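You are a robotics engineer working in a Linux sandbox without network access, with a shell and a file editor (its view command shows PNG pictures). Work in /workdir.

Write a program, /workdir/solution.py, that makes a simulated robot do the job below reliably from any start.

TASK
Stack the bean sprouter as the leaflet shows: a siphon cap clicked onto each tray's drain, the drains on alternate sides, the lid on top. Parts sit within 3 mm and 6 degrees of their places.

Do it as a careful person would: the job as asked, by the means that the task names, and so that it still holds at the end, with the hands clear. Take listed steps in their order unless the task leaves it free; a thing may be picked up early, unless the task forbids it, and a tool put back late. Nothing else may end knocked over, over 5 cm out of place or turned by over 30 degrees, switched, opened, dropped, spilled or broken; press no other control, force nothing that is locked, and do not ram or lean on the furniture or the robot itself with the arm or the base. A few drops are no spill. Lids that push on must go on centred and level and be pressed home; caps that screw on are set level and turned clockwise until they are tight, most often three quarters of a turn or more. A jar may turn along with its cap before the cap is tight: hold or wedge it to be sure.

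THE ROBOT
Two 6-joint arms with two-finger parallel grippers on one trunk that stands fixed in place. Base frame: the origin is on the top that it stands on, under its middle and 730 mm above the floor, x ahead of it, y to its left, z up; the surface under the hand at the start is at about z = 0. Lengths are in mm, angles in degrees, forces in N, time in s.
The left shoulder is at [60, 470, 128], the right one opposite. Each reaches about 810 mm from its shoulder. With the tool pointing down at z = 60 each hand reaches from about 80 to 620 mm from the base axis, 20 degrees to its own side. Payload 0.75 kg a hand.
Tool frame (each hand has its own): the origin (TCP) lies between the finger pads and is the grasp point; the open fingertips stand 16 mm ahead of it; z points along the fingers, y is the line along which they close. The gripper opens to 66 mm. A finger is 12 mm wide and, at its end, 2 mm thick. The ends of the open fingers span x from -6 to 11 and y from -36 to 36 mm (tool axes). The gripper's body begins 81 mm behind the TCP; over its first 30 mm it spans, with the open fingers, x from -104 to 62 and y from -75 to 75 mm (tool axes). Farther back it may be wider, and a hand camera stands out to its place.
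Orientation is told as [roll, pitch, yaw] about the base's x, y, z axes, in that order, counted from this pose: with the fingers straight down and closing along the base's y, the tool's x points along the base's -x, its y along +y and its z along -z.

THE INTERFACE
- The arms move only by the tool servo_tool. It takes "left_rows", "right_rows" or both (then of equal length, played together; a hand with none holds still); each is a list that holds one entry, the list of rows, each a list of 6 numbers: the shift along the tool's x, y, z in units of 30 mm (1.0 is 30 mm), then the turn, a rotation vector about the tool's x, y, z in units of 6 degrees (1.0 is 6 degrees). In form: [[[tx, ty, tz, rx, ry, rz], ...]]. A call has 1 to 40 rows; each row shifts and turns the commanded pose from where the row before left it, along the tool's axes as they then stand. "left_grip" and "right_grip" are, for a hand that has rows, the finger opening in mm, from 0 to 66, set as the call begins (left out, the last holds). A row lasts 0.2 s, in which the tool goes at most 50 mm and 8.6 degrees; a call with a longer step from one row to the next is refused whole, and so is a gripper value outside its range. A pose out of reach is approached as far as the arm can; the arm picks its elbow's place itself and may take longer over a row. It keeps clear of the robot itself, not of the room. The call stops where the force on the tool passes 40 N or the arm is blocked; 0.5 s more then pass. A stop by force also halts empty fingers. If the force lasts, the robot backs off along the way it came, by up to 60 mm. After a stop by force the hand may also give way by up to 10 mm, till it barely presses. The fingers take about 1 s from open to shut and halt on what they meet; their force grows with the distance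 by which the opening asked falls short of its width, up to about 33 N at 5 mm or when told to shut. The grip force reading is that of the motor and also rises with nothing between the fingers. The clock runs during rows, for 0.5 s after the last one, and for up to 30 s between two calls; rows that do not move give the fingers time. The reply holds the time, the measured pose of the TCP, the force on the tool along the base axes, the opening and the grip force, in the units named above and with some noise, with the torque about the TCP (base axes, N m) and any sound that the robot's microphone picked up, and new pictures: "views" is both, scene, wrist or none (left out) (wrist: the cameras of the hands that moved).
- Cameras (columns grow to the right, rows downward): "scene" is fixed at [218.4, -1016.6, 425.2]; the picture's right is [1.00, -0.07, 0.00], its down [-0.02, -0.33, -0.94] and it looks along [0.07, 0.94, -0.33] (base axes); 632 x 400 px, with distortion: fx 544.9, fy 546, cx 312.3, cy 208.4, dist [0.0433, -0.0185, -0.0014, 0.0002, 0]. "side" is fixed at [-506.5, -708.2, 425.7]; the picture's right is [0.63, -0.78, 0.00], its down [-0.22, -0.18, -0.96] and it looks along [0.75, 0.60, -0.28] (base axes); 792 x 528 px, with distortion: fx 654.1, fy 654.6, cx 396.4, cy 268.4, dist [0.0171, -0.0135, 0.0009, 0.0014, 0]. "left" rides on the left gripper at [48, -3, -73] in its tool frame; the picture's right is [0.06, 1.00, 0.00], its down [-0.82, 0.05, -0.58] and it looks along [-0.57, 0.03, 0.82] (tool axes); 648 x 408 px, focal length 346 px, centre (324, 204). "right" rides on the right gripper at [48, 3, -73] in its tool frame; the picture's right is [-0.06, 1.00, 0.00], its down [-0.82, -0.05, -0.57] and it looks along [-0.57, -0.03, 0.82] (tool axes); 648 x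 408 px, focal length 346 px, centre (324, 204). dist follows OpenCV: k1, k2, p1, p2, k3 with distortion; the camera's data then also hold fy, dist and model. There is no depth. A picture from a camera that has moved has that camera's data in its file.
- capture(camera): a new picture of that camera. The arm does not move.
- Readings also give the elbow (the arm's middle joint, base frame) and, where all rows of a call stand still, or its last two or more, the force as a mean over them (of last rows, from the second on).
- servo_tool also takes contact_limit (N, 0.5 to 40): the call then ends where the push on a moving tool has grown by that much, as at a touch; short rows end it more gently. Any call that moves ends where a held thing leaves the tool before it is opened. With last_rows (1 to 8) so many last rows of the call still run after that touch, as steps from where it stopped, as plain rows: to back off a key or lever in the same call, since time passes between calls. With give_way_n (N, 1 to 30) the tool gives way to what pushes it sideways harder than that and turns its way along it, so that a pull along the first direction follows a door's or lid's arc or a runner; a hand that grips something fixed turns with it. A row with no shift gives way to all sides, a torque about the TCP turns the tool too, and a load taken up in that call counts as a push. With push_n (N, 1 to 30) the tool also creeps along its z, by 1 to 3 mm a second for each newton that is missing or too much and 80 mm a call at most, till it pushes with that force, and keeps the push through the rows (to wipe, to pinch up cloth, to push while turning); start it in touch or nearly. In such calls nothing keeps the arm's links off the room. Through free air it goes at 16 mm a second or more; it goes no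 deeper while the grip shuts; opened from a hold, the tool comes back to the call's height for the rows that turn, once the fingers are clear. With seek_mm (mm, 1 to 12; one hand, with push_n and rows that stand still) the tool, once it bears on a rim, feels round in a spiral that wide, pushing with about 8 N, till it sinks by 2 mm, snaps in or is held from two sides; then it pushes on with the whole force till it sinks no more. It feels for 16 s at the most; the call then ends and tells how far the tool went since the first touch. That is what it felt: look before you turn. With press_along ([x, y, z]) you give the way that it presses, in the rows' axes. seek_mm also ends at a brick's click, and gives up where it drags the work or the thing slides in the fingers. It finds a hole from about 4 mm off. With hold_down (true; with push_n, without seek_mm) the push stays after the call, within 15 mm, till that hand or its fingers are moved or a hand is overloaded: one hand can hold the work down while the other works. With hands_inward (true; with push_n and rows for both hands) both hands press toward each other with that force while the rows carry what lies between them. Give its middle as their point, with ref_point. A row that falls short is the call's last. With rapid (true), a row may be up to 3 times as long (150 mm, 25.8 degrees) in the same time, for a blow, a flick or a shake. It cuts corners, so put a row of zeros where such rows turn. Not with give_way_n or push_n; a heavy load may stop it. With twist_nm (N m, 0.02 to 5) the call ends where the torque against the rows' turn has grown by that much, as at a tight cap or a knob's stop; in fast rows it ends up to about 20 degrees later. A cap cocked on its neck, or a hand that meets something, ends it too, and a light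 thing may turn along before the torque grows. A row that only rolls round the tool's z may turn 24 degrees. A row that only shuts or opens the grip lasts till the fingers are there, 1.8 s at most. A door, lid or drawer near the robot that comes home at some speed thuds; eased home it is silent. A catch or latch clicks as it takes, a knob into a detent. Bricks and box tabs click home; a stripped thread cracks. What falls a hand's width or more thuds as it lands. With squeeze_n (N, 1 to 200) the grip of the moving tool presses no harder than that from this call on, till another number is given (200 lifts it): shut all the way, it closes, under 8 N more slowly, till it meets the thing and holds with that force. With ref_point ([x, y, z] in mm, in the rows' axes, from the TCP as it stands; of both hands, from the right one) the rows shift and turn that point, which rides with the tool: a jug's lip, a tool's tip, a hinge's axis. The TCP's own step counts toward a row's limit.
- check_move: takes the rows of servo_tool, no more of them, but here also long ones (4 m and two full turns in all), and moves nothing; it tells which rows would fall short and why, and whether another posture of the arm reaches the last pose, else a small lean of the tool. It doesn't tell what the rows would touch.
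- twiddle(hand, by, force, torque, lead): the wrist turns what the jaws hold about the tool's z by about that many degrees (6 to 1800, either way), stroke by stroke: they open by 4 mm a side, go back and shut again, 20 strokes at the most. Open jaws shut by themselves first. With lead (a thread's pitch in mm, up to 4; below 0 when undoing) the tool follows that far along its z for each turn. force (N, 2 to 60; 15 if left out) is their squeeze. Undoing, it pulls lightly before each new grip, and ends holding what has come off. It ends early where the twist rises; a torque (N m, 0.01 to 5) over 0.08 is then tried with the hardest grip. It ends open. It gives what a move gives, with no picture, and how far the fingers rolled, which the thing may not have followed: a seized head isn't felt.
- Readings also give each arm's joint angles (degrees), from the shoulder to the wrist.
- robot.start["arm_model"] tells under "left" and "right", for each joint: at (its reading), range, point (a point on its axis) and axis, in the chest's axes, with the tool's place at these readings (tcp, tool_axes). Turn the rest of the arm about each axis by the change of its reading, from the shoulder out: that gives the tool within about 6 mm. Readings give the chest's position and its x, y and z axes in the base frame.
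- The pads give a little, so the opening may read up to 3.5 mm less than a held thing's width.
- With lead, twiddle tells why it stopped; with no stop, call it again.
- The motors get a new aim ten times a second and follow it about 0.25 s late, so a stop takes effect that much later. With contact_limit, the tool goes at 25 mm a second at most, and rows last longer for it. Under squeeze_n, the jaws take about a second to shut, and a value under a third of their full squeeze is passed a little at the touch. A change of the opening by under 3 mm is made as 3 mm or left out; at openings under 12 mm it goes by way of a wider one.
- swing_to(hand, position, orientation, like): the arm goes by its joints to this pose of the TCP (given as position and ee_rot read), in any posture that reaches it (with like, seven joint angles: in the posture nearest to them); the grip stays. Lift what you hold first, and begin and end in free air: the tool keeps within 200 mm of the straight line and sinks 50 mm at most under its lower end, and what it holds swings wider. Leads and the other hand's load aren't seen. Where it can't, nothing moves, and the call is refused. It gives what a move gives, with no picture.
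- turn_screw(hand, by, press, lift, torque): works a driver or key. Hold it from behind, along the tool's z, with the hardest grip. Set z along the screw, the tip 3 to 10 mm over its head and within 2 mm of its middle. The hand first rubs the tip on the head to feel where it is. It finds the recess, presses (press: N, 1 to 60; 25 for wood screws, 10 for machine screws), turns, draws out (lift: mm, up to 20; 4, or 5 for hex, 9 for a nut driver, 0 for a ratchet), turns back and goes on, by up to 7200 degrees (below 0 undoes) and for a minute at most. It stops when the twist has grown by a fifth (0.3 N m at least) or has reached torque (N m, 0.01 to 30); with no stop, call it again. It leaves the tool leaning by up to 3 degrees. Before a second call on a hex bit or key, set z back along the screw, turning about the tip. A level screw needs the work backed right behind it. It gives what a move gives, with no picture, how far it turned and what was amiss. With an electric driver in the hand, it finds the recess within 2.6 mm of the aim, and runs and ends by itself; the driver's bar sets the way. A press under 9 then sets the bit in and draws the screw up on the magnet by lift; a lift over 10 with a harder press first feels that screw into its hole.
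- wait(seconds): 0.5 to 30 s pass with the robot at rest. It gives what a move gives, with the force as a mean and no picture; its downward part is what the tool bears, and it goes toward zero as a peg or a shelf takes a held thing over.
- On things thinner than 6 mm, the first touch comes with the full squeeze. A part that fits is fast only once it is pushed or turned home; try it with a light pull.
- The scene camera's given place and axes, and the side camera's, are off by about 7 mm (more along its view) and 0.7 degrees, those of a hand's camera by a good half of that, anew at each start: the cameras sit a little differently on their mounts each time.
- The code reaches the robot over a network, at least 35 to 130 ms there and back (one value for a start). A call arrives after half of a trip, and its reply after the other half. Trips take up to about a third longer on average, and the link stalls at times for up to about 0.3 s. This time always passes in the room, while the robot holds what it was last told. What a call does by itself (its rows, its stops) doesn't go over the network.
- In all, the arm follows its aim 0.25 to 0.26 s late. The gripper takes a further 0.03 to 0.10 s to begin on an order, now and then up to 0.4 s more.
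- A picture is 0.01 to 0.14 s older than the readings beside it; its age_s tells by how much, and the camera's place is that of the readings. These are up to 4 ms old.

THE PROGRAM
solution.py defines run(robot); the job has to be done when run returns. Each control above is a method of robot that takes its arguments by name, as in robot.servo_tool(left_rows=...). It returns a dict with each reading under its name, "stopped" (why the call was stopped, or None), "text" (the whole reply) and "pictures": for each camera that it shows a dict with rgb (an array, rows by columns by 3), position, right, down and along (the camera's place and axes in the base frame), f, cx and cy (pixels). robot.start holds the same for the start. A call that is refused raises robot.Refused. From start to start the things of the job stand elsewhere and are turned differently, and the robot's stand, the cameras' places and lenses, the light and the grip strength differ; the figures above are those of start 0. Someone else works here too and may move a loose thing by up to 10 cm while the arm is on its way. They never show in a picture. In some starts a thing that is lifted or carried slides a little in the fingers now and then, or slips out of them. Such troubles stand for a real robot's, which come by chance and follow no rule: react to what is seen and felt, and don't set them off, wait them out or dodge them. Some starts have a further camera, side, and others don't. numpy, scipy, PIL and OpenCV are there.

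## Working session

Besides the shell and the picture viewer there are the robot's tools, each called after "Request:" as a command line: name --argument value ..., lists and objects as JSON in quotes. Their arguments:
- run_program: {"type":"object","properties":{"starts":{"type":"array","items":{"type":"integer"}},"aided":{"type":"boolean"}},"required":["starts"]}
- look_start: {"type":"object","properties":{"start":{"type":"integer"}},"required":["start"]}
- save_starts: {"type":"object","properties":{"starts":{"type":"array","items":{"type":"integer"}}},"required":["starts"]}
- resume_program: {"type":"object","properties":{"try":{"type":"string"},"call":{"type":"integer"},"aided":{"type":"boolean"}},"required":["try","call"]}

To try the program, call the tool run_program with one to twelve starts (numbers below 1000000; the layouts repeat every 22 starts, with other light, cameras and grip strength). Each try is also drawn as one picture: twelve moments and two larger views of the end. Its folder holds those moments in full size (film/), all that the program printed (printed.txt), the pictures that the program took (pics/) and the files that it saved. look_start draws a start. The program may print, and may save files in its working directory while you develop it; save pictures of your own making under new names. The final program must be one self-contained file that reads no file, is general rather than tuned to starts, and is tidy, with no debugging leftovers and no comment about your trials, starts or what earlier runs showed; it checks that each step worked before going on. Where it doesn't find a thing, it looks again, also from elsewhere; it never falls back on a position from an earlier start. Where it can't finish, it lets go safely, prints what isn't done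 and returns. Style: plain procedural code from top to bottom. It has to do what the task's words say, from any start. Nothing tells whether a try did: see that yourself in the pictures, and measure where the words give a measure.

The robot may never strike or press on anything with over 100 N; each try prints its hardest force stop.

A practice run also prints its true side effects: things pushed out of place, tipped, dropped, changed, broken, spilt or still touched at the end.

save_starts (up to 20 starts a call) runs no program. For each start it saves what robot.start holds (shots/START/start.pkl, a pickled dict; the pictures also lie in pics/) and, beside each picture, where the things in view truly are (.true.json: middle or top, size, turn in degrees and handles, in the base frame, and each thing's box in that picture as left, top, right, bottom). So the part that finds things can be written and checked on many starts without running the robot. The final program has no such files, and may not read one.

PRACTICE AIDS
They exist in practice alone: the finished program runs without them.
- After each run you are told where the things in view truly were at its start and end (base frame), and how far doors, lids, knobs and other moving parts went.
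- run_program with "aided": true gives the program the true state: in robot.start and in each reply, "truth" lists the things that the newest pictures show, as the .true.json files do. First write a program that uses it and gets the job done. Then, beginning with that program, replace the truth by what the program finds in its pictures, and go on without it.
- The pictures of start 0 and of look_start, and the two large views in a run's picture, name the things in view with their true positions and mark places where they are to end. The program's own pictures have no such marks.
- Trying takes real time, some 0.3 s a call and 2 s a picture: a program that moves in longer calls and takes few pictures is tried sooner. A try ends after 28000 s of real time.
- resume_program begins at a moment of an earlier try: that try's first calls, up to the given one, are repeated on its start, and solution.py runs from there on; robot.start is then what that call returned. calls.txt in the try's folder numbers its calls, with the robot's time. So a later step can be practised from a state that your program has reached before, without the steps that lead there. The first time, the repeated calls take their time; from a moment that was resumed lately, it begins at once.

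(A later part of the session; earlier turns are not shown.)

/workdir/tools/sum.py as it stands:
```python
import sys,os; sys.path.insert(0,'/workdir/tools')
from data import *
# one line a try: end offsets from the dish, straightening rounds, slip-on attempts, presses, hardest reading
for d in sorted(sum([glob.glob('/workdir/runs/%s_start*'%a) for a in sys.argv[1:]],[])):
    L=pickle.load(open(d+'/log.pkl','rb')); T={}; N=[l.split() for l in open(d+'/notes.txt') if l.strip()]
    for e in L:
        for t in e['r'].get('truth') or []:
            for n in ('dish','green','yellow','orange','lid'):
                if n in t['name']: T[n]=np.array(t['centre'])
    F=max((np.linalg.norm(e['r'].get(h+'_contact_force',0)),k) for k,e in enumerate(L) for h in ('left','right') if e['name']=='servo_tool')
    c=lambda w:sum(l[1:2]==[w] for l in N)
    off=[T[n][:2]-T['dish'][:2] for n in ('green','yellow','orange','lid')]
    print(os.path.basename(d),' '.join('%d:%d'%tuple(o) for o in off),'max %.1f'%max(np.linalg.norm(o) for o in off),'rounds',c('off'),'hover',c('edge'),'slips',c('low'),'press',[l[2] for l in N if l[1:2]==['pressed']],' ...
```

Request:
run_program --starts '[70,84,77,79,88,89,90,91,93,97,100,103]' --aided true

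```text
start 70: the program ran to its end; ended at 1368 s after 531 calls; force stops 0; side effects: none; picture: runs/034_start70/film.png
truly, at the start (base frame, mm): sprouter drip dish middle [250.0, 29.0, 23.0], turned -26.0 degrees; green sprouting tray middle [194.0, 204.0, 23.0], turned 7.0 degrees; yellow sprouting tray middle [267.0, 413.0, 23.0], turned 31.0 degrees; orange sprouting tray middle [231.0, -148.0, 23.0], turned 88.0 degrees; vented sprouter lid middle [382.0, -409.0, 15.0], turned 125.0 degrees; siphon cap middle [332.0, -126.0, 9.0], turned 145.0 degrees; siphon cap middle [148.0, -150.0, 9.0], turned -126.0 degrees; siphon cap middle [135.0, -87.0, 9.0], turned 15.0 degrees; leaflet middle [533.0, 106.0, 133.0], turned -79.0 degrees; peg rack middle [278.0, -278.0, 9.0], turned -90.0 degrees
truly, at the end (base frame, mm): sprouter drip dish middle [251.0, 30.0, 23.0], turned -26.0 degrees; green sprouting tray middle [252.0, 31.0, 62.0], turned -26.0 degrees; yellow sprouting tray middle [250.0, 30.0, 102.0], turned 154.0 degrees; orange sprouting tray middle [250.0, 31.0, 142.0], turned -26.0 degrees; vented sprouter lid middle [382.0, -409.0, 15.0], turned 125.0 degrees; siphon cap middle [210.0, 50.0, 100.0], turned -29.0 degrees; siphon cap middle [290.0, 12.0, 140.0], turned -175.0 degrees; siphon cap middle [292.0, 11.0, 60.0], turned -33.0 degrees; peg rack middle [278.0, -278.0, 9.0], turned -90.0 degrees; red plug middle [245.0, -670.0, 8.0], turned -90.0 degrees; red plug middle [245.0, -750.0, 8.0], turned -90.0 degrees; red lead middle [124.0, -710.0, 3.0]
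125 Trying again: cap0 is not where it was.
337 Trying again: orange is not where it was.
353 Trying again: orange is not where it was.
368 Trying again: orange is not where it was.
383 Trying again: orange is not where it was.
486 Trying again: orange is not where it was.
507 Trying again: no grasp takes the lid to its seat.
510 Trying again: no grasp takes the lid to its seat.
513 Trying again: no grasp takes the lid to its seat.
516 Trying again: no grasp takes the lid to its seat.
519 Trying again: no grasp takes the lid to its seat.
523 Trying again: no grasp takes the lid to its seat.
527 Trying again: no grasp takes the lid to its seat.
530 Trying again: no grasp takes the lid to its seat.
531 Giving up: it went wrong 8 times. Not done: put the lid on; clear the hands.

start 84: the program ran to its end; ended at 1073 s after 482 calls; force stops 0; side effects: none; picture: runs/034_start84/film.png
truly, at the start (base frame, mm): sprouter drip dish middle [271.0, 28.0, 23.0], turned 3.0 degrees; green sprouting tray middle [162.0, 197.0, 23.0], turned 155.0 degrees; yellow sprouting tray middle [277.0, 404.0, 23.0], turned -169.0 degrees; orange sprouting tray middle [305.0, -146.0, 23.0], turned -175.0 degrees; vented sprouter lid middle [335.0, -436.0, 15.0], turned -95.0 degrees; siphon cap middle [89.0, -258.0, 9.0], turned -10.0 degrees; siphon cap middle [211.0, -327.0, 9.0], turned -63.0 degrees; siphon cap middle [149.0, -77.0, 9.0], turned -13.0 degrees; leaflet middle [553.0, 12.0, 133.0], turned -92.0 degrees; peg rack middle [208.0, -281.0, 9.0], turned -81.0 degrees
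truly, at the end (base frame, mm): sprouter drip dish middle [269.0, 26.0, 23.0], turned 4.0 degrees; green sprouting tray middle [269.0, 27.0, 62.0], turned -176.0 degrees; yellow sprouting tray middle [269.0, 27.0, 102.0], turned 4.0 degrees; orange sprouting tray middle [270.0, 26.0, 142.0], turned -176.0 degrees; vented sprouter lid middle [269.0, 26.0, 174.0], turned 4.0 degrees; siphon cap middle [314.0, 30.0, 100.0], turned 33.0 degrees; siphon cap middle [225.0, 23.0, 140.0], turned -162.0 degrees; siphon cap middle [224.0, 23.0, 60.0], turned -86.0 degrees; peg rack middle [208.0, -281.0, 9.0], turned -81.0 degrees; red plug middle [245.0, -670.0, 8.0], turned -90.0 degrees; red lead middle [124.0, -710.0, 3.0]; red plug middle [245.0, -750.0, 8.0], turned -90.0 degrees
48 Trying again: green is not where it was.
482 The sprouter is stacked.

start 77: the program ran to its end; ended at 950 s after 454 calls; force stops 0; side effects: none; picture: runs/034_start77/film.png
truly, at the start (base frame, mm): sprouter drip dish middle [194.0, 38.0, 23.0], turned 70.0 degrees; green sprouting tray middle [280.0, 318.0, 23.0], turned -108.0 degrees; yellow sprouting tray middle [464.0, 321.0, 23.0], turned 115.0 degrees; orange sprouting tray middle [314.0, -144.0, 23.0], turned 1.0 degrees; vented sprouter lid middle [362.0, -424.0, 15.0], turned -61.0 degrees; siphon cap middle [162.0, -163.0, 9.0], turned -114.0 degrees; siphon cap middle [334.0, -44.0, 9.0], turned -72.0 degrees; siphon cap middle [275.0, -269.0, 9.0], turned 37.0 degrees; leaflet middle [541.0, -55.0, 133.0], turned -100.0 degrees; peg rack middle [177.0, -288.0, 9.0], turned -56.0 degrees
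truly, at the end (base frame, mm): sprouter drip dish middle [194.0, 37.0, 23.0], turned 70.0 degrees; green sprouting tray middle [195.0, 36.0, 62.0], turned -110.0 degrees; yellow sprouting tray middle [195.0, 37.0, 102.0], turned 70.0 degrees; orange sprouting tray middle [194.0, 37.0, 142.0], turned -110.0 degrees; vented sprouter lid middle [194.0, 36.0, 174.0], turned 70.0 degrees; siphon cap middle [210.0, 79.0, 100.0], turned 41.0 degrees; siphon cap middle [179.0, -6.0, 60.0], turned 1.0 degrees; siphon cap middle [178.0, -5.0, 140.0], turned 103.0 degrees; red plug middle [245.0, -670.0, 8.0], turned -90.0 degrees; peg rack middle [177.0, -288.0, 9.0], turned -56.0 degrees; red plug middle [245.0, -750.0, 8.0], turned -90.0 degrees; red lead middle [124.0, -710.0, 3.0]
289 Trying again: the right arm was stopped: stopped in row 1 (right hand): the held thing left the tool; the commanded pose is now the measured one.
454 The sprouter is stacked.

start 79: the program ran to its end; ended at 1036 s after 458 calls; force stops 0; side effects: none; picture: runs/034_start79/film.png
truly, at the start (base frame, mm): sprouter drip dish middle [283.0, -2.0, 23.0], turned -1.0 degrees; green sprouting tray middle [160.0, 188.0, 23.0], turned -102.0 degrees; yellow sprouting tray middle [317.0, 458.0, 23.0], turned 89.0 degrees; orange sprouting tray middle [274.0, -152.0, 23.0], turned -1.0 degrees; vented sprouter lid middle [427.0, -297.0, 15.0], turned -88.0 degrees; siphon cap middle [168.0, -134.0, 9.0], turned 99.0 degrees; siphon cap middle [167.0, -357.0, 9.0], turned -158.0 degrees; siphon cap middle [387.0, -6.0, 9.0], turned -172.0 degrees; leaflet middle [525.0, 107.0, 133.0], turned -87.0 degrees; peg rack middle [278.0, -278.0, 9.0], turned -90.0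 degrees
truly, at the end (base frame, mm): sprouter drip dish middle [282.0, -1.0, 23.0], turned -2.0 degrees; green sprouting tray middle [283.0, -2.0, 62.0], turned 178.0 degrees; yellow sprouting tray middle [283.0, -3.0, 102.0], turned -2.0 degrees; orange sprouting tray middle [284.0, -2.0, 142.0], turned 178.0 degrees; vented sprouter lid middle [283.0, -1.0, 174.0], turned -2.0 degrees; siphon cap middle [328.0, -4.0, 100.0], turned 117.0 degrees; siphon cap middle [239.0, 0.0, 140.0], turned -122.0 degrees; siphon cap middle [238.0, 0.0, 60.0], turned -18.0 degrees; peg rack middle [278.0, -278.0, 9.0], turned -90.0 degrees; red plug middle [245.0, -670.0, 8.0], turned -90.0 degrees; red plug middle [245.0, -750.0, 8.0], turned -90.0 degrees; red lead middle [124.0, -710.0, 3.0]
282 Trying again: the right hand has no free way.
458 The sprouter is stacked.

start 88: the program ran to its end; ended at 862 s after 408 calls; force stops 0; side effects: none; picture: runs/034_start88/film.png
truly, at the start (base frame, mm): sprouter drip dish middle [234.0, 12.0, 23.0], turned -96.0 degrees; green sprouting tray middle [270.0, 222.0, 23.0], turned 108.0 degrees; yellow sprouting tray middle [277.0, 425.0, 23.0], turned 146.0 degrees; orange sprouting tray middle [323.0, -176.0, 23.0], turned 4.0 degrees; vented sprouter lid middle [461.0, -394.0, 15.0], turned -126.0 degrees; siphon cap middle [161.0, -363.0, 9.0], turned 109.0 degrees; siphon cap middle [156.0, -197.0, 9.0], turned -35.0 degrees; siphon cap middle [143.0, -295.0, 9.0], turned 27.0 degrees; leaflet middle [525.0, -16.0, 133.0], turned -92.0 degrees; peg rack middle [278.0, -278.0, 9.0], turned -90.0 degrees
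truly, at the end (base frame, mm): sprouter drip dish middle [234.0, 12.0, 23.0], turned -95.0 degrees; green sprouting tray middle [234.0, 12.0, 62.0], turned -96.0 degrees; yellow sprouting tray middle [235.0, 11.0, 102.0], turned 84.0 degrees; orange sprouting tray middle [236.0, 11.0, 142.0], turned -96.0 degrees; vented sprouter lid middle [236.0, 12.0, 174.0], turned -96.0 degrees; siphon cap middle [231.0, -33.0, 140.0], turned 140.0 degrees; siphon cap middle [230.0, -32.0, 60.0], turned 11.0 degrees; siphon cap middle [240.0, 56.0, 100.0], turned -14.0 degrees; red plug middle [245.0, -670.0, 8.0], turned -90.0 degrees; peg rack middle [278.0, -278.0, 9.0], turned -90.0 degrees; red plug middle [245.0, -750.0, 8.0], turned -90.0 degrees; red lead middle [124.0, -710.0, 3.0]
408 The sprouter is stacked.

start 89: the program ran to its end; ended at 881 s after 423 calls; force stops 0; side effects: none; picture: runs/034_start89/film.png
truly, at the start (base frame, mm): sprouter drip dish middle [221.0, 3.0, 23.0], turned 165.0 degrees; green sprouting tray middle [277.0, 182.0, 23.0], turned -30.0 degrees; yellow sprouting tray middle [364.0, 403.0, 23.0], turned -31.0 degrees; orange sprouting tray middle [153.0, -151.0, 23.0], turned 179.0 degrees; vented sprouter lid middle [361.0, -450.0, 15.0], turned -161.0 degrees; siphon cap middle [299.0, -280.0, 14.0], turned 22.0 degrees; siphon cap middle [367.0, -52.0, 9.0], turned 53.0 degrees; siphon cap middle [167.0, -356.0, 9.0], turned -7.0 degrees; leaflet middle [539.0, -33.0, 133.0], turned -101.0 degrees; peg rack middle [219.0, -291.0, 9.0], turned -83.0 degrees
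truly, at the end (base frame, mm): sprouter drip dish middle [221.0, 3.0, 23.0], turned 165.0 degrees; green sprouting tray middle [222.0, 2.0, 62.0], turned 165.0 degrees; yellow sprouting tray middle [222.0, 3.0, 102.0], turned -15.0 degrees; orange sprouting tray middle [223.0, 3.0, 142.0], turned 165.0 degrees; vented sprouter lid middle [223.0, 4.0, 174.0], turned -15.0 degrees; siphon cap middle [180.0, 15.0, 140.0], turned 64.0 degrees; siphon cap middle [178.0, 14.0, 60.0], turned -128.0 degrees; siphon cap middle [266.0, -9.0, 100.0], turned 104.0 degrees; peg rack middle [219.0, -291.0, 9.0], turned -83.0 degrees; red plug middle [245.0, -670.0, 8.0], turned -90.0 degrees; red plug middle [245.0, -750.0, 8.0], turned -90.0 degrees; red lead middle [124.0, -710.0, 3.0]
51 Trying again: green is not where it was.
423 The sprouter is stacked.

start 90: the program ran to its end; ended at 1002 s after 467 calls; force stops 0; side effects: none; picture: runs/034_start90/film.png
truly, at the start (base frame, mm): sprouter drip dish middle [245.0, -49.0, 23.0], turned -138.0 degrees; green sprouting tray middle [179.0, 131.0, 23.0], turned 1.0 degrees; yellow sprouting tray middle [420.0, 280.0, 23.0], turned 45.0 degrees; orange sprouting tray middle [298.0, -230.0, 23.0], turned 178.0 degrees; vented sprouter lid middle [337.0, -488.0, 15.0], turned 143.0 degrees; siphon cap middle [202.0, -416.0, 9.0], turned -39.0 degrees; siphon cap middle [190.0, -315.0, 9.0], turned 170.0 degrees; siphon cap middle [237.0, -374.0, 9.0], turned 178.0 degrees; leaflet middle [540.0, -81.0, 133.0], turned -87.0 degrees; peg rack middle [278.0, -328.0, 9.0], turned -90.0 degrees
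truly, at the end (base frame, mm): sprouter drip dish middle [243.0, -48.0, 23.0], turned -136.0 degrees; green sprouting tray middle [243.0, -47.0, 62.0], turned -137.0 degrees; yellow sprouting tray middle [244.0, -47.0, 102.0], turned 43.0 degrees; orange sprouting tray middle [243.0, -47.0, 142.0], turned -137.0 degrees; vented sprouter lid middle [244.0, -47.0, 174.0], turned -137.0 degrees; siphon cap middle [211.0, -77.0, 140.0], turned 93.0 degrees; siphon cap middle [277.0, -16.0, 100.0], turned 85.0 degrees; siphon cap middle [210.0, -78.0, 60.0], turned -125.0 degrees; peg rack middle [278.0, -328.0, 9.0], turned -90.0 degrees; red plug middle [245.0, -720.0, 8.0], turned -90.0 degrees; red lead middle [124.0, -760.0, 3.0]; red plug middle [245.0, -800.0, 8.0], turned -90.0 degrees
168 Trying again: yellow is not where it was.
467 The sprouter is stacked.

start 91: the program ran to its end; ended at 968 s after 449 calls; force stops 0; side effects: none; picture: runs/034_start91/film.png
truly, at the start (base frame, mm): sprouter drip dish middle [296.0, 5.0, 23.0], turned -71.0 degrees; green sprouting tray middle [296.0, 185.0, 23.0], turned -5.0 degrees; yellow sprouting tray middle [294.0, 371.0, 23.0], turned -156.0 degrees; orange sprouting tray middle [239.0, -182.0, 23.0], turned 1.0 degrees; vented sprouter lid middle [364.0, -416.0, 15.0], turned 157.0 degrees; siphon cap middle [186.0, -297.0, 9.0], turned -163.0 degrees; siphon cap middle [382.0, -168.0, 9.0], turned -153.0 degrees; siphon cap middle [190.0, -375.0, 9.0], turned 62.0 degrees; leaflet middle [543.0, -5.0, 133.0], turned -94.0 degrees; peg rack middle [278.0, -278.0, 9.0], turned -90.0 degrees
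truly, at the end (base frame, mm): sprouter drip dish middle [296.0, 5.0, 23.0], turned -71.0 degrees; green sprouting tray middle [297.0, 5.0, 62.0], turned -71.0 degrees; yellow sprouting tray middle [296.0, 6.0, 102.0], turned 109.0 degrees; orange sprouting tray middle [297.0, 6.0, 142.0], turned -71.0 degrees; vented sprouter lid middle [297.0, 5.0, 174.0], turned -71.0 degrees; siphon cap middle [311.0, -37.0, 140.0], turned 49.0 degrees; siphon cap middle [312.0, -38.0, 60.0], turned 61.0 degrees; peg rack middle [278.0, -278.0, 9.0], turned -90.0 degrees; red plug middle [245.0, -670.0, 8.0], turned -90.0 degrees; red plug middle [245.0, -750.0, 8.0], turned -90.0 degrees; red lead middle [124.0, -710.0, 3.0]
87 Trying again: orange has moved.
449 The sprouter is stacked.

start 93: the program ran to its end; ended at 1090 s after 498 calls; force stops 0; side effects: none; picture: runs/034_start93/film.png
truly, at the start (base frame, mm): sprouter drip dish middle [230.0, -20.0, 23.0], turned -95.0 degrees; green sprouting tray middle [211.0, 204.0, 23.0], turned 178.0 degrees; yellow sprouting tray middle [293.0, 388.0, 23.0], turned 157.0 degrees; orange sprouting tray middle [175.0, -225.0, 23.0], turned 174.0 degrees; vented sprouter lid middle [269.0, -434.0, 15.0], turned -174.0 degrees; siphon cap middle [401.0, -344.0, 9.0], turned -38.0 degrees; siphon cap middle [247.0, -526.0, 9.0], turned 110.0 degrees; siphon cap middle [178.0, -336.0, 9.0], turned -23.0 degrees; peg rack middle [314.0, -334.0, 9.0], turned -90.0 degrees; red plug middle [245.0, -720.0, 8.0], turned -90.0 degrees
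truly, at the end (base frame, mm): sprouter drip dish middle [230.0, -21.0, 23.0], turned -95.0 degrees; green sprouting tray middle [230.0, -20.0, 62.0], turned -95.0 degrees; yellow sprouting tray middle [231.0, -21.0, 102.0], turned 85.0 degrees; orange sprouting tray middle [231.0, -21.0, 142.0], turned -95.0 degrees; vented sprouter lid middle [231.0, -21.0, 174.0], turned -95.0 degrees; siphon cap middle [235.0, 23.0, 100.0], turned 152.0 degrees; siphon cap middle [227.0, -66.0, 140.0], turned 71.0 degrees; siphon cap middle [227.0, -65.0, 60.0], turned 96.0 degrees; peg rack middle [312.0, -333.0, 9.0], turned -90.0 degrees; red plug middle [245.0, -720.0, 8.0], turned -90.0 degrees; red lead middle [124.0, -760.0, 3.0]; red plug middle [245.0, -800.0, 8.0], turned -90.0 degrees
90 Trying again: cap2 is not where it was.
399 Trying again: the right arm was stopped: stopped in row 7 (right hand): the held thing left the tool; the commanded pose is now the measured one.
424 Trying again: the right arm was stopped: stopped in row 13 (right hand): the held thing left the tool; the commanded pose is now the measured one.
498 The sprouter is stacked.

start 97: the program ran to its end; ended at 879 s after 459 calls; force stops 0; side effects: none; picture: runs/034_start97/film.png
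truly, at the start (base frame, mm): sprouter drip dish middle [267.0, -24.0, 23.0], turned 7.0 degrees; green sprouting tray middle [327.0, 175.0, 23.0], turned 108.0 degrees; yellow sprouting tray middle [253.0, 388.0, 23.0], turned -28.0 degrees; orange sprouting tray middle [259.0, -180.0, 23.0], turned -1.0 degrees; vented sprouter lid middle [297.0, -446.0, 15.0], turned 119.0 degrees; siphon cap middle [179.0, -373.0, 9.0], turned -170.0 degrees; siphon cap middle [384.0, -218.0, 9.0], turned -85.0 degrees; siphon cap middle [400.0, -281.0, 9.0], turned 115.0 degrees; leaflet middle [547.0, -21.0, 133.0], turned -97.0 degrees; peg rack middle [278.0, -278.0, 9.0], turned -90.0 degrees
truly, at the end (base frame, mm): sprouter drip dish middle [267.0, -24.0, 23.0], turned 8.0 degrees; green sprouting tray middle [268.0, -25.0, 62.0], turned -172.0 degrees; yellow sprouting tray middle [268.0, -25.0, 102.0], turned 8.0 degrees; orange sprouting tray middle [268.0, -24.0, 142.0], turned -172.0 degrees; vented sprouter lid middle [268.0, -24.0, 174.0], turned -172.0 degrees; siphon cap middle [224.0, -30.0, 140.0], turned -93.0 degrees; siphon cap middle [312.0, -19.0, 100.0], turned -3.0 degrees; siphon cap middle [223.0, -31.0, 60.0], turned -1.0 degrees; peg rack middle [278.0, -278.0, 9.0], turned -90.0 degrees; red plug middle [245.0, -670.0, 8.0], turned -90.0 degrees; red plug middle [245.0, -750.0, 8.0], turned -90.0 degrees; red lead middle [124.0, -710.0, 3.0]
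459 The sprouter is stacked.

start 100: the program ran to its end; ended at 964 s after 437 calls; force stops 0; side effects: none; picture: runs/034_start100/film.png
truly, at the start (base frame, mm): sprouter drip dish middle [187.0, -32.0, 23.0], turned -79.0 degrees; green sprouting tray middle [279.0, 133.0, 23.0], turned 7.0 degrees; yellow sprouting tray middle [273.0, 352.0, 23.0], turned 46.0 degrees; orange sprouting tray middle [288.0, -219.0, 23.0], turned -12.0 degrees; vented sprouter lid middle [269.0, -488.0, 15.0], turned -70.0 degrees; siphon cap middle [173.0, -152.0, 9.0], turned -62.0 degrees; siphon cap middle [176.0, -264.0, 9.0], turned 69.0 degrees; siphon cap middle [136.0, -208.0, 9.0], turned -109.0 degrees; leaflet middle [526.0, 38.0, 133.0], turned -82.0 degrees; peg rack middle [278.0, -328.0, 9.0], turned -90.0 degrees
truly, at the end (base frame, mm): sprouter drip dish middle [187.0, -32.0, 23.0], turned -79.0 degrees; green sprouting tray middle [187.0, -32.0, 62.0], turned -79.0 degrees; yellow sprouting tray middle [188.0, -33.0, 102.0], turned 101.0 degrees; orange sprouting tray middle [188.0, -33.0, 142.0], turned -79.0 degrees; vented sprouter lid middle [187.0, -32.0, 174.0], turned -79.0 degrees; siphon cap middle [196.0, -77.0, 140.0], turned -79.0 degrees; siphon cap middle [179.0, 12.0, 100.0], turned -67.0 degrees; siphon cap middle [195.0, -76.0, 60.0], turned 64.0 degrees; peg rack middle [278.0, -328.0, 9.0], turned -90.0 degrees; red plug middle [245.0, -720.0, 8.0], turned -90.0 degrees; red lead middle [124.0, -760.0, 3.0]; red plug middle [245.0, -800.0, 8.0], turned -90.0 degrees
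51 Trying again: green is not where it was.
437 The sprouter is stacked.

start 103: the program ran to its end; ended at 1005 s after 471 calls; force stops 0; side effects: none; picture: runs/034_start103/film.png
truly, at the start (base frame, mm): sprouter drip dish middle [258.0, 10.0, 23.0], turned -90.0 degrees; green sprouting tray middle [250.0, 192.0, 23.0], turned -24.0 degrees; yellow sprouting tray middle [317.0, 441.0, 23.0], turned 126.0 degrees; orange sprouting tray middle [266.0, -169.0, 23.0], turned 173.0 degrees; vented sprouter lid middle [370.0, -419.0, 15.0], turned 123.0 degrees; siphon cap middle [170.0, -306.0, 19.0], turned -118.0 degrees; siphon cap middle [151.0, 14.0, 9.0], turned -48.0 degrees; siphon cap middle [378.0, -155.0, 9.0], turned 49.0 degrees; leaflet middle [537.0, -13.0, 133.0], turned -98.0 degrees; peg rack middle [156.0, -292.0, 9.0], turned -100.0 degrees
truly, at the end (base frame, mm): sprouter drip dish middle [257.0, 10.0, 23.0], turned -90.0 degrees; green sprouting tray middle [256.0, 10.0, 62.0], turned -90.0 degrees; yellow sprouting tray middle [257.0, 10.0, 102.0], turned 91.0 degrees; orange sprouting tray middle [258.0, 10.0, 142.0], turned -89.0 degrees; vented sprouter lid middle [257.0, 11.0, 174.0], turned 91.0 degrees; siphon cap middle [258.0, -35.0, 140.0], turned -148.0 degrees; siphon cap middle [257.0, -35.0, 60.0], turned -16.0 degrees; siphon cap middle [257.0, 55.0, 100.0], turned -134.0 degrees; red plug middle [245.0, -670.0, 8.0], turned -90.0 degrees; peg rack middle [156.0, -292.0, 9.0], turned -100.0 degrees; red plug middle [245.0, -750.0, 8.0], turned -90.0 degrees; red lead middle [124.0, -710.0, 3.0]
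471 The sprouter is stacked.
```

```bash
cd /workdir; wc -l src/*.py; python3 tools/sum.py 034; ls runs | tail -15
```

```text
    44 src/dev.py
   278 src/p1_arm.py
   191 src/p2_plan.py
   354 src/p3_vision.py
   149 src/p4_survey.py
   100 src/p4b_caps.py
   245 src/p5_move.py
   686 src/p6_steps.py
    30 src/x_cap.py
     6 src/x_lid.py
    65 src/x_nest.py
    15 src/x_press.py
    19 src/x_probe.py
    30 src/x_slip.py
    18 src/x_straight.py
    36 src/x_survey.py
    25 src/x_sysid.py
  2291 total
034_start100 0:0 1:-1 1:-1 0:0 max 1.4 rounds 1 hover 3 slips 3 press ['4', '3', '3'] F 30@208 retry 1
034_start103 -1:0 0:0 1:0 0:1 max 1.0 rounds 1 hover 5 slips 5 press ['4', '3', '3'] F 32@320 retry 0
034_start70 1:1 -1:0 -1:1 131:-439 max 458.1 rounds 0 hover 3 slips 3 press ['4', '3', '3'] F 30@495 retry 14
034_start77 1:-1 1:0 0:0 0:-1 max 1.4 rounds 1 hover 4 slips 4 press ['3', '2', '3'] F 32@17 retry 1
034_start79 1:-1 1:-2 2:-1 1:0 max 2.2 rounds 1 hover 3 slips 3 press ['2', '3', '3'] F 34@99 retry 1
034_start84 0:1 0:1 1:0 0:0 max 1.0 rounds 1 hover 4 slips 4 press ['3', '2', '3'] F 36@198 retry 1
034_start88 0:0 1:-1 2:-1 2:0 max 2.2 rounds 1 hover 3 slips 3 press ['3', '2', '3'] F 29@238 retry 0
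034_start89 1:-1 1:0 2:0 2:1 max 2.2 rounds 1 hover 3 slips 3 press ['2', '2', '3'] F 29@408 retry 1
034_start90 0:1 1:1 0:1 1:1 max 1.4 rounds 1 hover 3 slips 3 press ['3', '3', '5'] F 31@411 retry 1
034_start91 1:0 0:1 1:1 1:0 max 1.4 rounds 1 hover 4 slips 4 press ['3', '3', '4'] F 32@445 retry 1
034_start93 0:1 1:0 1:0 1:0 max 1.0 rounds 1 hover 4 slips 3 press ['3', '3', '4'] F 35@80 retry 3
034_start97 1:-1 1:-1 1:0 1:0 max 1.4 rounds 2 hover 4 slips 4 press ['3', '3', '4'] F 32@263 retry 0
033_start84
033_start85
033_start86
034_start100
034_start103
034_start70
034_start77
034_start79
034_start84
034_start88
034_start89
034_start90
034_start91
034_start93
034_start97
```

```bash
cd /workdir; cat src/p1_arm.py src/p2_plan.py
```

```text
"""Stacks the bean sprouter: three trays with their siphon caps on the dish, the lid on top.

Lengths are in mm and angles in degrees. Poses are 4 x 4 matrices in the base frame.
"""
import cv2
import numpy as np
from scipy.spatial.transform import Rotation

robot = None
HANDS = ('left', 'right')
OTHER = {'left': 'right', 'right': 'left'}
SIDE = {'left': -1, 'right': 1}
UP = np.array([0., 0., 1.])


class GiveUp(Exception):
    """The job cannot go on."""


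class Retry(Exception):
    """A step did not work and has to be begun anew."""


# ---------------------------------------------------------------- geometry

def turn(axis, angle):
    """Pose that turns about the x (0), y (1) or z (2) axis."""
    c, s = np.cos(np.radians(angle)), np.sin(np.radians(angle))
    i, j = (axis + 1) % 3, (axis + 2) % 3
    pose = np.eye(4)
    pose[i, i], pose[i, j], pose[j, i], pose[j, j] = c, -s, s, c
    return pose


def shift(x, y, z):
    pose = np.eye(4)
    pose[:3, 3] = x, y, z
    return pose


def inverse(pose):
    back = np.eye(4)
    back[:3, :3] = pose[:3, :3].T
    back[:3, 3] = -pose[:3, :3].T @ pose[:3, 3]
    return back


def carry(pose, points):
    return np.asarray(points, float) @ pose[:3, :3].T + pose[:3, 3]


def from_steps(steps):
    """Pose from a shift and a rotation vector."""
    pose = shift(*steps[:3])
    pose[:3, :3] = cv2.Rodrigues(np.radians(np.array(steps[3:], float)))[0]
    return pose


def to_steps(pose):
    return np.r_[pose[:3, 3], np.degrees(Rotation.from_matrix(pose[:3, :3]).as_rotvec())]


def from_axes(x, y, z, place):
    pose = shift(*place)
    u, _, v = np.linalg.svd(np.column_stack([x, y, z]))
    pose[:3, :3] = u @ v
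    return pose


def unit(vector):
    return vector / (np.linalg.norm(vector, axis=-1, keepdims=True) + 1e-9)


def wrap(angle):
    return (angle + 180) % 360 - 180


def heading(vector):
    return np.degrees(np.arctan2(vector[1], vector[0]))


def lean(pose):
    return np.degrees(np.arccos(np.clip(pose[2, 2], -1, 1)))


def level(pose, z):
    """The same pose, upright and at height z."""
    return shift(pose[0, 3], pose[1, 3], z) @ turn(2, heading(pose[:3, 0]))


# ---------------------------------------------------------------- the arms

DOWN = turn(1, 180)
PAD = shift(3, 0, 10)
FLANGE = shift(199.7, 0, 0) @ turn(1, -90) @ DOWN
JOINT_LOW = np.array([-150, -60, 24, -150, 14, -171])
JOINT_HIGH = np.array([150, 66, 165, 150, 122, 171])
FRICTION = np.array([.17, .55, .35, .17, .25, .15])
STIFFNESS = np.array([1., 4, 4, .3, .7, .3])
MOUNT = {hand: from_axes([-.0599 * s, .9982, 0], [-.8166, -.0489 * s, -.5752], [-.5741, -.0344 * s, .818],
                         [47.7, 2.9 * s, -73]) for hand, s in SIDE.items()}

reading, sounds = {}, []
arm = {hand: {'zero': np.zeros(6), 'sag': np.zeros(6), 'mount': MOUNT[hand], 'grip': 66, 'load': None, 'barred': []}
       for hand in HANDS}


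def chain(hand, q):
    """Tool pose, and a point on and the axis of each joint."""
    waist = shift(60, -470 * SIDE[hand], 128) @ turn(2, q[0])
    elbow = waist @ turn(1, q[1]) @ shift(59.55, 0, 300) @ turn(1, q[2] - 90)
    wrist = elbow @ shift(300, 0, 0) @ turn(0, q[3]) @ turn(1, q[4])
    points = np.array([f[:3, 3] for f in (waist, waist, elbow, elbow, wrist, wrist)])
    axes = np.array([UP, waist[:3, 1], waist[:3, 1], elbow[:3, 0], wrist[:3, 1], wrist[:3, 0]])
    return wrist @ turn(0, q[5]) @ FLANGE, points, axes


def forward(hand, q):
    return chain(hand, q)[0]


def solve(hand, pose):
    """Joint angles for a tool pose; the arm is stretched if the pose is too far."""
    d = pose[:3, 3] - 199.7 * pose[:3, 2] - [60, -470 * SIDE[hand], 128]
    upper, crank, span = np.hypot(59.55, 300), np.arctan2(59.55, 300), np.linalg.norm(d)
    at_shoulder = np.arccos(np.clip((upper ** 2 + span ** 2 - 300 ** 2) / (2 * upper * span), -1, 1))
    at_elbow = np.arccos(np.clip((upper ** 2 + 300 ** 2 - span ** 2) / (600 * upper), -1, 1))
    q = np.degrees([np.arctan2(d[1], d[0]), np.arctan2(np.hypot(d[0], d[1]), d[2]) - at_shoulder - crank,
                    np.pi - at_elbow + crank])
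    m = (turn(2, q[0]) @ turn(1, q[1] + q[2] - 90))[:3, :3].T @ pose[:3, :3] @ FLANGE[:3, :3].T
    return np.r_[q, np.degrees([np.arctan2(m[1, 0], -m[2, 0]), np.arccos(np.clip(m[0, 0], -1, 1)),
                                np.arctan2(m[0, 1], m[0, 2])])]


def in_range(q):
    """Degrees left to the nearest joint limit."""
    return min((q - JOINT_LOW).min(), (JOINT_HIGH - q).min())


def gravity(hand, q):
    """Torque of the arm's weight on each joint, in N m."""
    pose, points, axes = chain(hand, q)
    shoulder, elbow, wrist = points[::2]
    places = np.array([shoulder + .68 * (elbow - shoulder), elbow + .35 * (wrist - elbow),
                       elbow + .84 * (wrist - elbow), wrist + 47 * pose[:3, 2],
                       wrist + 118 * pose[:3, 2] - 12 * pose[:3, 0]])
    borne = np.triu(np.tile([.79, .32, .41, .11, .6], (6, 1)), -1)
    lever = borne @ places - borne.sum(1)[:, None] * points
    return 9.81e-3 * (lever[:, 0] * axes[:, 1] - lever[:, 1] * axes[:, 0])


def bend(hand, q):
    """True joint angles less those that the motors read."""
    return arm[hand]['zero'] + arm[hand]['sag'] * gravity(hand, q)


def to_motors(hand, q):
    return q - bend(hand, q - bend(hand, q))


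def motors(hand):
    pose = shift(*reading[hand + '_position'])
    pose[:3, :3] = Rotation.from_euler('xyz', reading[hand + '_ee_rot'], degrees=True).as_matrix()
    return solve(hand, pose @ DOWN)


def joints(hand):
    q = motors(hand)
    return q + bend(hand, q)


def tool(hand):
    return forward(hand, joints(hand))


def opening(hand):
    return reading[hand + '_grip_width']


def lead(hand, q, sense):
    """How far the command has to be ahead of joints that move in the given sense."""
    load = gravity(hand, q)[1]
    ahead = FRICTION * sense + arm[hand]['bias']
    ahead[1] += .08 * abs(load) * sense[1] + .8 - .18 * load
    return ahead


def begin_arms():
    reading.update(robot.start)
    for hand in HANDS:
        arm[hand].update(bias=np.zeros(6), sense=np.zeros(6))
        q = motors(hand)
        arm[hand]['command'] = forward(hand, q + lead(hand, q, np.zeros(6)))


def send(hand, poses, grip=None):
    """Commands a run of tool poses. Returns why the arm was stopped, or None."""
    state, rows, options = arm[hand], [], {}
    for pose in poses:
        step = to_steps(inverse(state['command']) @ pose)
        count = int(max(np.linalg.norm(step[:3]) / 45, np.linalg.norm(step[3:]) / 8)) + 1
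        for left in range(count, 0, -1):
            step = to_steps(inverse(state['command']) @ pose) / left
            rows.append([float(v) for v in step / [30, 30, 30, 6, 6, 6]])
            state['command'] = state['command'] @ from_steps(step)
    if grip is not None:
        state['grip'] = options[hand + '_grip'] = float(grip)
    for first in range(0, len(rows), 40):
        options[hand + '_rows'] = [rows[first:first + 40]]
        reading.update(robot.servo_tool(**options))
        sounds.append(str(reading.pop('heard', '')))
        if reading['stopped']:
            state.update(command=forward(hand, motors(hand)), bias=np.zeros(6))
            return reading['stopped']
        if 'out of reach' in reading['text']:
            state['bias'] = np.zeros(6)
            state['command'] = forward(hand, motors(hand) + lead(hand, motors(hand), state['sense']))
            return 'a pose was out of reach'
    return None


def follow(hand, path, speed=30., grip=None):
    """Moves through true joint positions, easing in and out; speed is in mm a row."""
    state = arm[hand]
    path = np.array([motors(hand)] + [to_motors(hand, q) for q in path])
    places = np.array([forward(hand, q)[:3, 3] for q in path])
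    length = np.maximum(np.linalg.norm(np.diff(places, axis=0), axis=1), 4.5 * np.abs(np.diff(path, axis=0)).max(1))
    length = np.r_[0, np.cumsum(length + 1e-6)]
    share = np.linspace(0, 1, int(1.4 * length[-1] / speed) + 2)[1:]
    poses, last = [], path[0]
    for at in length[-1] * (share - .12 * np.sin(2 * np.pi * share)):
        q = np.array([np.interp(at, length, column) for column in path.T])
        moves = np.abs(q - last) > .15
        state['sense'] = np.where(moves, np.sign(q - last), state['sense'])
        last = np.where(moves, q, last)
        poses.append(forward(hand, q + lead(hand, q, state['sense'])))
    return send(hand, poses + poses[-1:], grip)


def line(hand, start, end, step=12.):
    """Joint positions along a straight line between two tool poses."""
    rotation = to_steps(inverse(start) @ end)[3:]
    way = end[:3, 3] - start[:3, 3]
    count = int(max(np.linalg.norm(way) / step, np.linalg.norm(rotation) / 6)) + 1
    return [solve(hand, shift(*(way * share)) @ start @ from_steps(np.r_[0, 0, 0, rotation * share]))
            for share in np.linspace(0, 1, count + 1)[1:]]


def learn_lead(hand):
    """Takes note of how far the arm trails its command. The tool has to be in free air."""
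    state, q = arm[hand], motors(hand)
    state['bias'] += solve(hand, state['command']) - q - lead(hand, q, state['sense'])


def settle(hand, pose, within, rounds, height=1.):
    """Works the friction's lag off, in free air, until pads and load are at the pose; height weighs an error in z."""
    state, goal = arm[hand], to_motors(hand, solve(hand, pose))
    points = np.vstack([PAD[:3, 3], load_points(hand)])
    for _ in range(rounds):
        if np.linalg.norm((carry(tool(hand), points) - carry(pose, points)) * [1, 1, height], axis=1).max() < within:
            break
        error = goal - motors(hand)
        if np.abs(error).max() > 20:
            return 'it does not follow'
        active = np.abs(error) > [.08, .1, .1, .2, .2, .3]
        sense = np.where(active, np.sign(error), state['sense'])
        slack = lead(hand, goal, sense) - lead(hand, goal, state['sense'])
        command = solve(hand, state['command']) + error * [.7, 1, .9, .6, .6, .7] + slack * [.3, .85, .6, .2, .3, .2]
        state['sense'] = sense
        stopped = send(hand, [forward(hand, command)] * 2)
        if stopped:
            return stopped
    learn_lead(hand)
    return None


def set_grip(hand, width):
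    return send(hand, [arm[hand]['command']] * 5, width)


# ---------------------------------------------------------------- the things and the room

TRAYS = ('green', 'yellow', 'orange')
CAPS = ('cap0', 'cap1', 'cap2')
BELOW = {'green': 'dish', 'yellow': 'green', 'orange': 'yellow', 'lid': 'orange'}
TOP = {'dish': 45., 'green': 46., 'yellow': 46., 'orange': 46., 'lid': 10.}
FOOT = 6.
FLOOR = 8.
DRAIN = np.array([45., 0., 25.])
CAP_RADIUS, CAP_LENGTH = 9., 23.

where = {}
stack = ['dish']
capped = []
lost = []
setbacks = []
chance = np.random.default_rng(0)


def whim(size):
    """A random amount that grows with each setback, so that a step that went wrong is tried in another way."""
    return size * min(len(setbacks), 3) * chance.normal()


def box_points(low, high, spacing):
    """Points on the surface of a box."""
    ticks = [np.linspace(a, b, int((b - a) / spacing) + 2) for a, b in zip(low, high)]
    grid = np.stack(np.meshgrid(*ticks), -1).reshape(-1, 3)
    return grid[((grid == low) | (grid == high)).any(1)]


def solids(name):
    """A thing's boxes in its own frame, as (low corner, high corner, rounding)."""
    if name.startswith('cap'):
        return [((0, 0, -4), (0, 0, 4), 10)]
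    if name == 'lid':
        return [((-75, -55, 0), (75, 55, 10), 0), ((-25, -8, 10), (25, 8, 30), 0)]
    if name == 'rack':
        return [((-70, -20, 0), (70, 20, 10), 0), ((-48, -3, 10), (48, 3, 17), 0)]
    if name == 'tower':
        return [((-75, -55, 0), (75, 55, 165), 6)]
    if name == 'leaflet':
        return [((-210, -96.5 + .73 * z, z), (210, 96.5, z + 15), 0) for z in range(0, 265, 15)]
    top = TOP[name]
    return [((-75, -55, 0), (75, 55, FLOOR), 0), ((-75, -55, 0), (-72, 55, top), 0), ((72, -55, 0), (75, 55, top), 0),
            ((-75, -55, 0), (75, -52, top), 0), ((-75, 52, 0), (75, 55, top), 0)]


HAND_BODY = [((-30, -62, -111), (25, 62, -81), 0), ((-32, -30, -200), (27, 30, -111), 0),
             ((-104, -24, -145), (-30, 24, -96), 0), ((36, -14, -100), (62, 14, -72), 0)]
BODY_POINTS = np.vstack([box_points(low, high, 24) for low, high, _ in HAND_BODY])


def hand_points(width):
    """Points on the fingers and on the gripper's body, in the tool frame."""
    z = np.r_[np.arange(16, -40, -5.), -50, -60, -70, -81]
    back, front = np.maximum(-1.4 + .365 * (z - 16), -28), np.minimum(8.3 - .205 * (z - 16), 22)
    fingers = [np.column_stack([x, side * (width / 2 + y), z]) for side in (-1, 1) for x in (back, front)
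               for y in (0 * z, 2.1 - .425 * (z - 16))]
    return np.vstack(fingers + [BODY_POINTS])


def rod(start, end, radius):
    along = unit(end - start)
    across = unit(np.cross(along, [.6, .8, .01]))
    pose = from_axes(along, across, np.cross(along, across), start)
    return pose, (0, 0, 0), (np.linalg.norm(end - start), 0, 0), radius


def as_boxes(boxes):
    """Axes, middles, half sizes and roundings of boxes that are given as (pose, low, high, rounding)."""
    poses, low, high, rounding = (np.array(column, float) for column in zip(*boxes))
    middle = np.einsum('bij,bj->bi', poses[:, :3, :3], (low + high) / 2) + poses[:, :3, 3]
    return poses[:, :3, :3], middle, (high - low) / 2, rounding


def arm_boxes(hand, at=None):
    """An arm with its load and a margin; its tool may be thought elsewhere."""
    pose, points, _ = chain(hand, joints(hand) if at is None else solve(hand, at))
    boxes = [(pose, low, high, 25) for low, high, _ in HAND_BODY] + [(pose, (-10, -40, -81), (10, 40, 16), 25)]
    if arm[hand]['load']:
        boxes += [(pose @ arm[hand]['held'], *solid) for solid in solids(arm[hand]['load'])]
    return boxes + [rod(points[0], points[2], 70), rod(points[2], points[4], 55)]


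def obstacles(hand, without=(), placed=None, other_at=None):
    """All that this hand has to keep clear of, but for the table. Things and the other tool may be thought elsewhere."""
    here = np.eye(4)
    boxes = [(here, (0, 0, 0), (0, 0, 20), 48), (here, (-30, 0, 0), (0, 0, 700), 25),
             (here, (-900, 580, 0), (900, 900, 900), 0)]
    for y in (-470, 470):
        boxes += [(shift(60, y, 0) @ turn(2, a), (-108, -62, 0), (108, 62, 88), 7) for a in (0, 60, 120)]
        boxes.append((here, (60, y, 0), (60, y, 165), 68))
    boxes += arm_boxes(OTHER[hand], other_at)
    if 'leaflet' not in where:
        boxes += [(here, (390 + .73 * z, -330, z), (700, 330, z + 15), 0) for z in range(0, 265, 15)]
    for name, pose in {**where, **(placed or {})}.items():
        if name not in without and name not in (arm['left']['load'], arm['right']['load']):
            boxes += [(pose, *solid) for solid in solids(name)]
    return as_boxes(boxes)


def distances(points, boxes):
    """Distance from each point to the nearest box."""
    axes, middle, half, rounding = boxes
    beyond = np.abs((points[None] - middle[:, None]) @ axes) - half[:, None]
    outside = np.sqrt((np.maximum(beyond, 0) ** 2).sum(2))
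    return (outside + np.minimum(beyond.max(2), 0) - rounding[:, None]).min(0)


def load_points(hand):
    name = arm[hand]['load']
    if name is None:
        return np.zeros((0, 3))
    points = [box_points(np.subtract(low, r), np.add(high, r), 22) for low, high, r in solids(name)]
    return carry(arm[hand]['held'], np.vstack(points))


def clearance(hand, path, boxes, shape, table=True, spare=0):
    """Least room that the arm and the points of its tool have along joint positions."""
    least, barred = 99., [q for q in arm[hand]['barred'] if np.abs(q - joints(hand)).max() > 9]
    for q in path:
        if in_range(q) < spare or any(np.abs(q - other).max() < 6 for other in barred):
            return -50
        pose, points, _ = chain(hand, q)
        outline = carry(pose, shape)
        crank = points[0] + (turn(2, q[0]) @ turn(1, q[1]))[:3, 2] * 300
        links = np.vstack([crank, np.linspace(points[2], points[4], 7)])
        room = distances(np.vstack([links, outline]), boxes)
        room[:8] -= [42] + [35] * 7
        folded = distances(outline, (np.eye(3)[None], np.array([(points[0] + points[2]) / 2]),
                                     np.array([[0, 0, 60.]]), np.array([65.])))
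        least = min(least, room.min(), folded.min(), outline[:, 2].min() if table else 99)
        if least < -20:
            break
    return least


def between(hand, start, end):
    """Joint positions from one to the other; a tray is kept level on the way."""
    path = list(np.linspace(start, end, int(np.abs(end - start).max() / 4) + 2)[1:])
    if arm[hand]['load'] in TRAYS:
        held = arm[hand]['held']
        trays = [forward(hand, q) @ held for q in path[:-1]]
        path[:-1] = [solve(hand, level(tray, tray[2, 3]) @ inverse(held)) for tray in trays]
    return path


def find_way(hand, goal):
    """Joint positions that lead up, across and down to the goal, as low as there is room for; None if there are none."""
    boxes, shape = obstacles(hand), np.vstack([hand_points(max(arm[hand]['grip'], opening(hand))), load_points(hand)])

    def room(path):
        return clearance(hand, path, boxes, shape, spare=min(0, in_range(joints(hand)) - 1))

    def rise(pose):
        """The way straight up, as far as it is within reach and gets no tighter."""
        path = [solve(hand, pose)]
        least = min(16, room(path) - 2) if room(path) > 2 else -40
        for z in np.arange(15, 330 - pose[2, 3], 15):
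            q = solve(hand, shift(0, 0, z) @ pose)
            if room([q]) < least:
                break
            path.append(q)
        return path

    def upto(path, z):
        return path[:1] + [q for q in path[1:] if forward(hand, q)[2, 3] < z]

    if room([solve(hand, goal)]) < 0:
        return None
    out, back = rise(tool(hand)), rise(goal)
    tries = [(z, None) for z in range(0, 360, 30)]
    tries += [(chance.uniform(100, 300), chance.normal([0, -10, 0, 0, 0, 0], [25, 18, 18, 15, 15, 30])) for _ in range(99)]
    for need in (16, 6, 0):
        for z, detour in tries:
            up, down = upto(out, z), upto(back, z)[::-1]
            via = (up[-1] + down[0]) / 2 + (0 if detour is None else detour)
            over = up[-1:] + between(hand, up[-1], via) + between(hand, via, down[0])
            if np.abs(np.diff(over, axis=0)).max() < 25 and room(over) >= need:
                return up[1:] + over[1:] + down[1:]
    return None


def view_pose(hand, target, bearing, slant, distance, aim=20):
    """Tool pose from which the camera has the target just above the fingers; slant is counted from straight down."""
    sight = turn(2, bearing) @ turn(1, -slant)
    camera = np.asarray(target, float) + distance * sight[:3, 2]
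    return shift(*camera) @ sight @ turn(1, aim) @ DOWN @ shift(*-MOUNT[hand][:3, 3])
```

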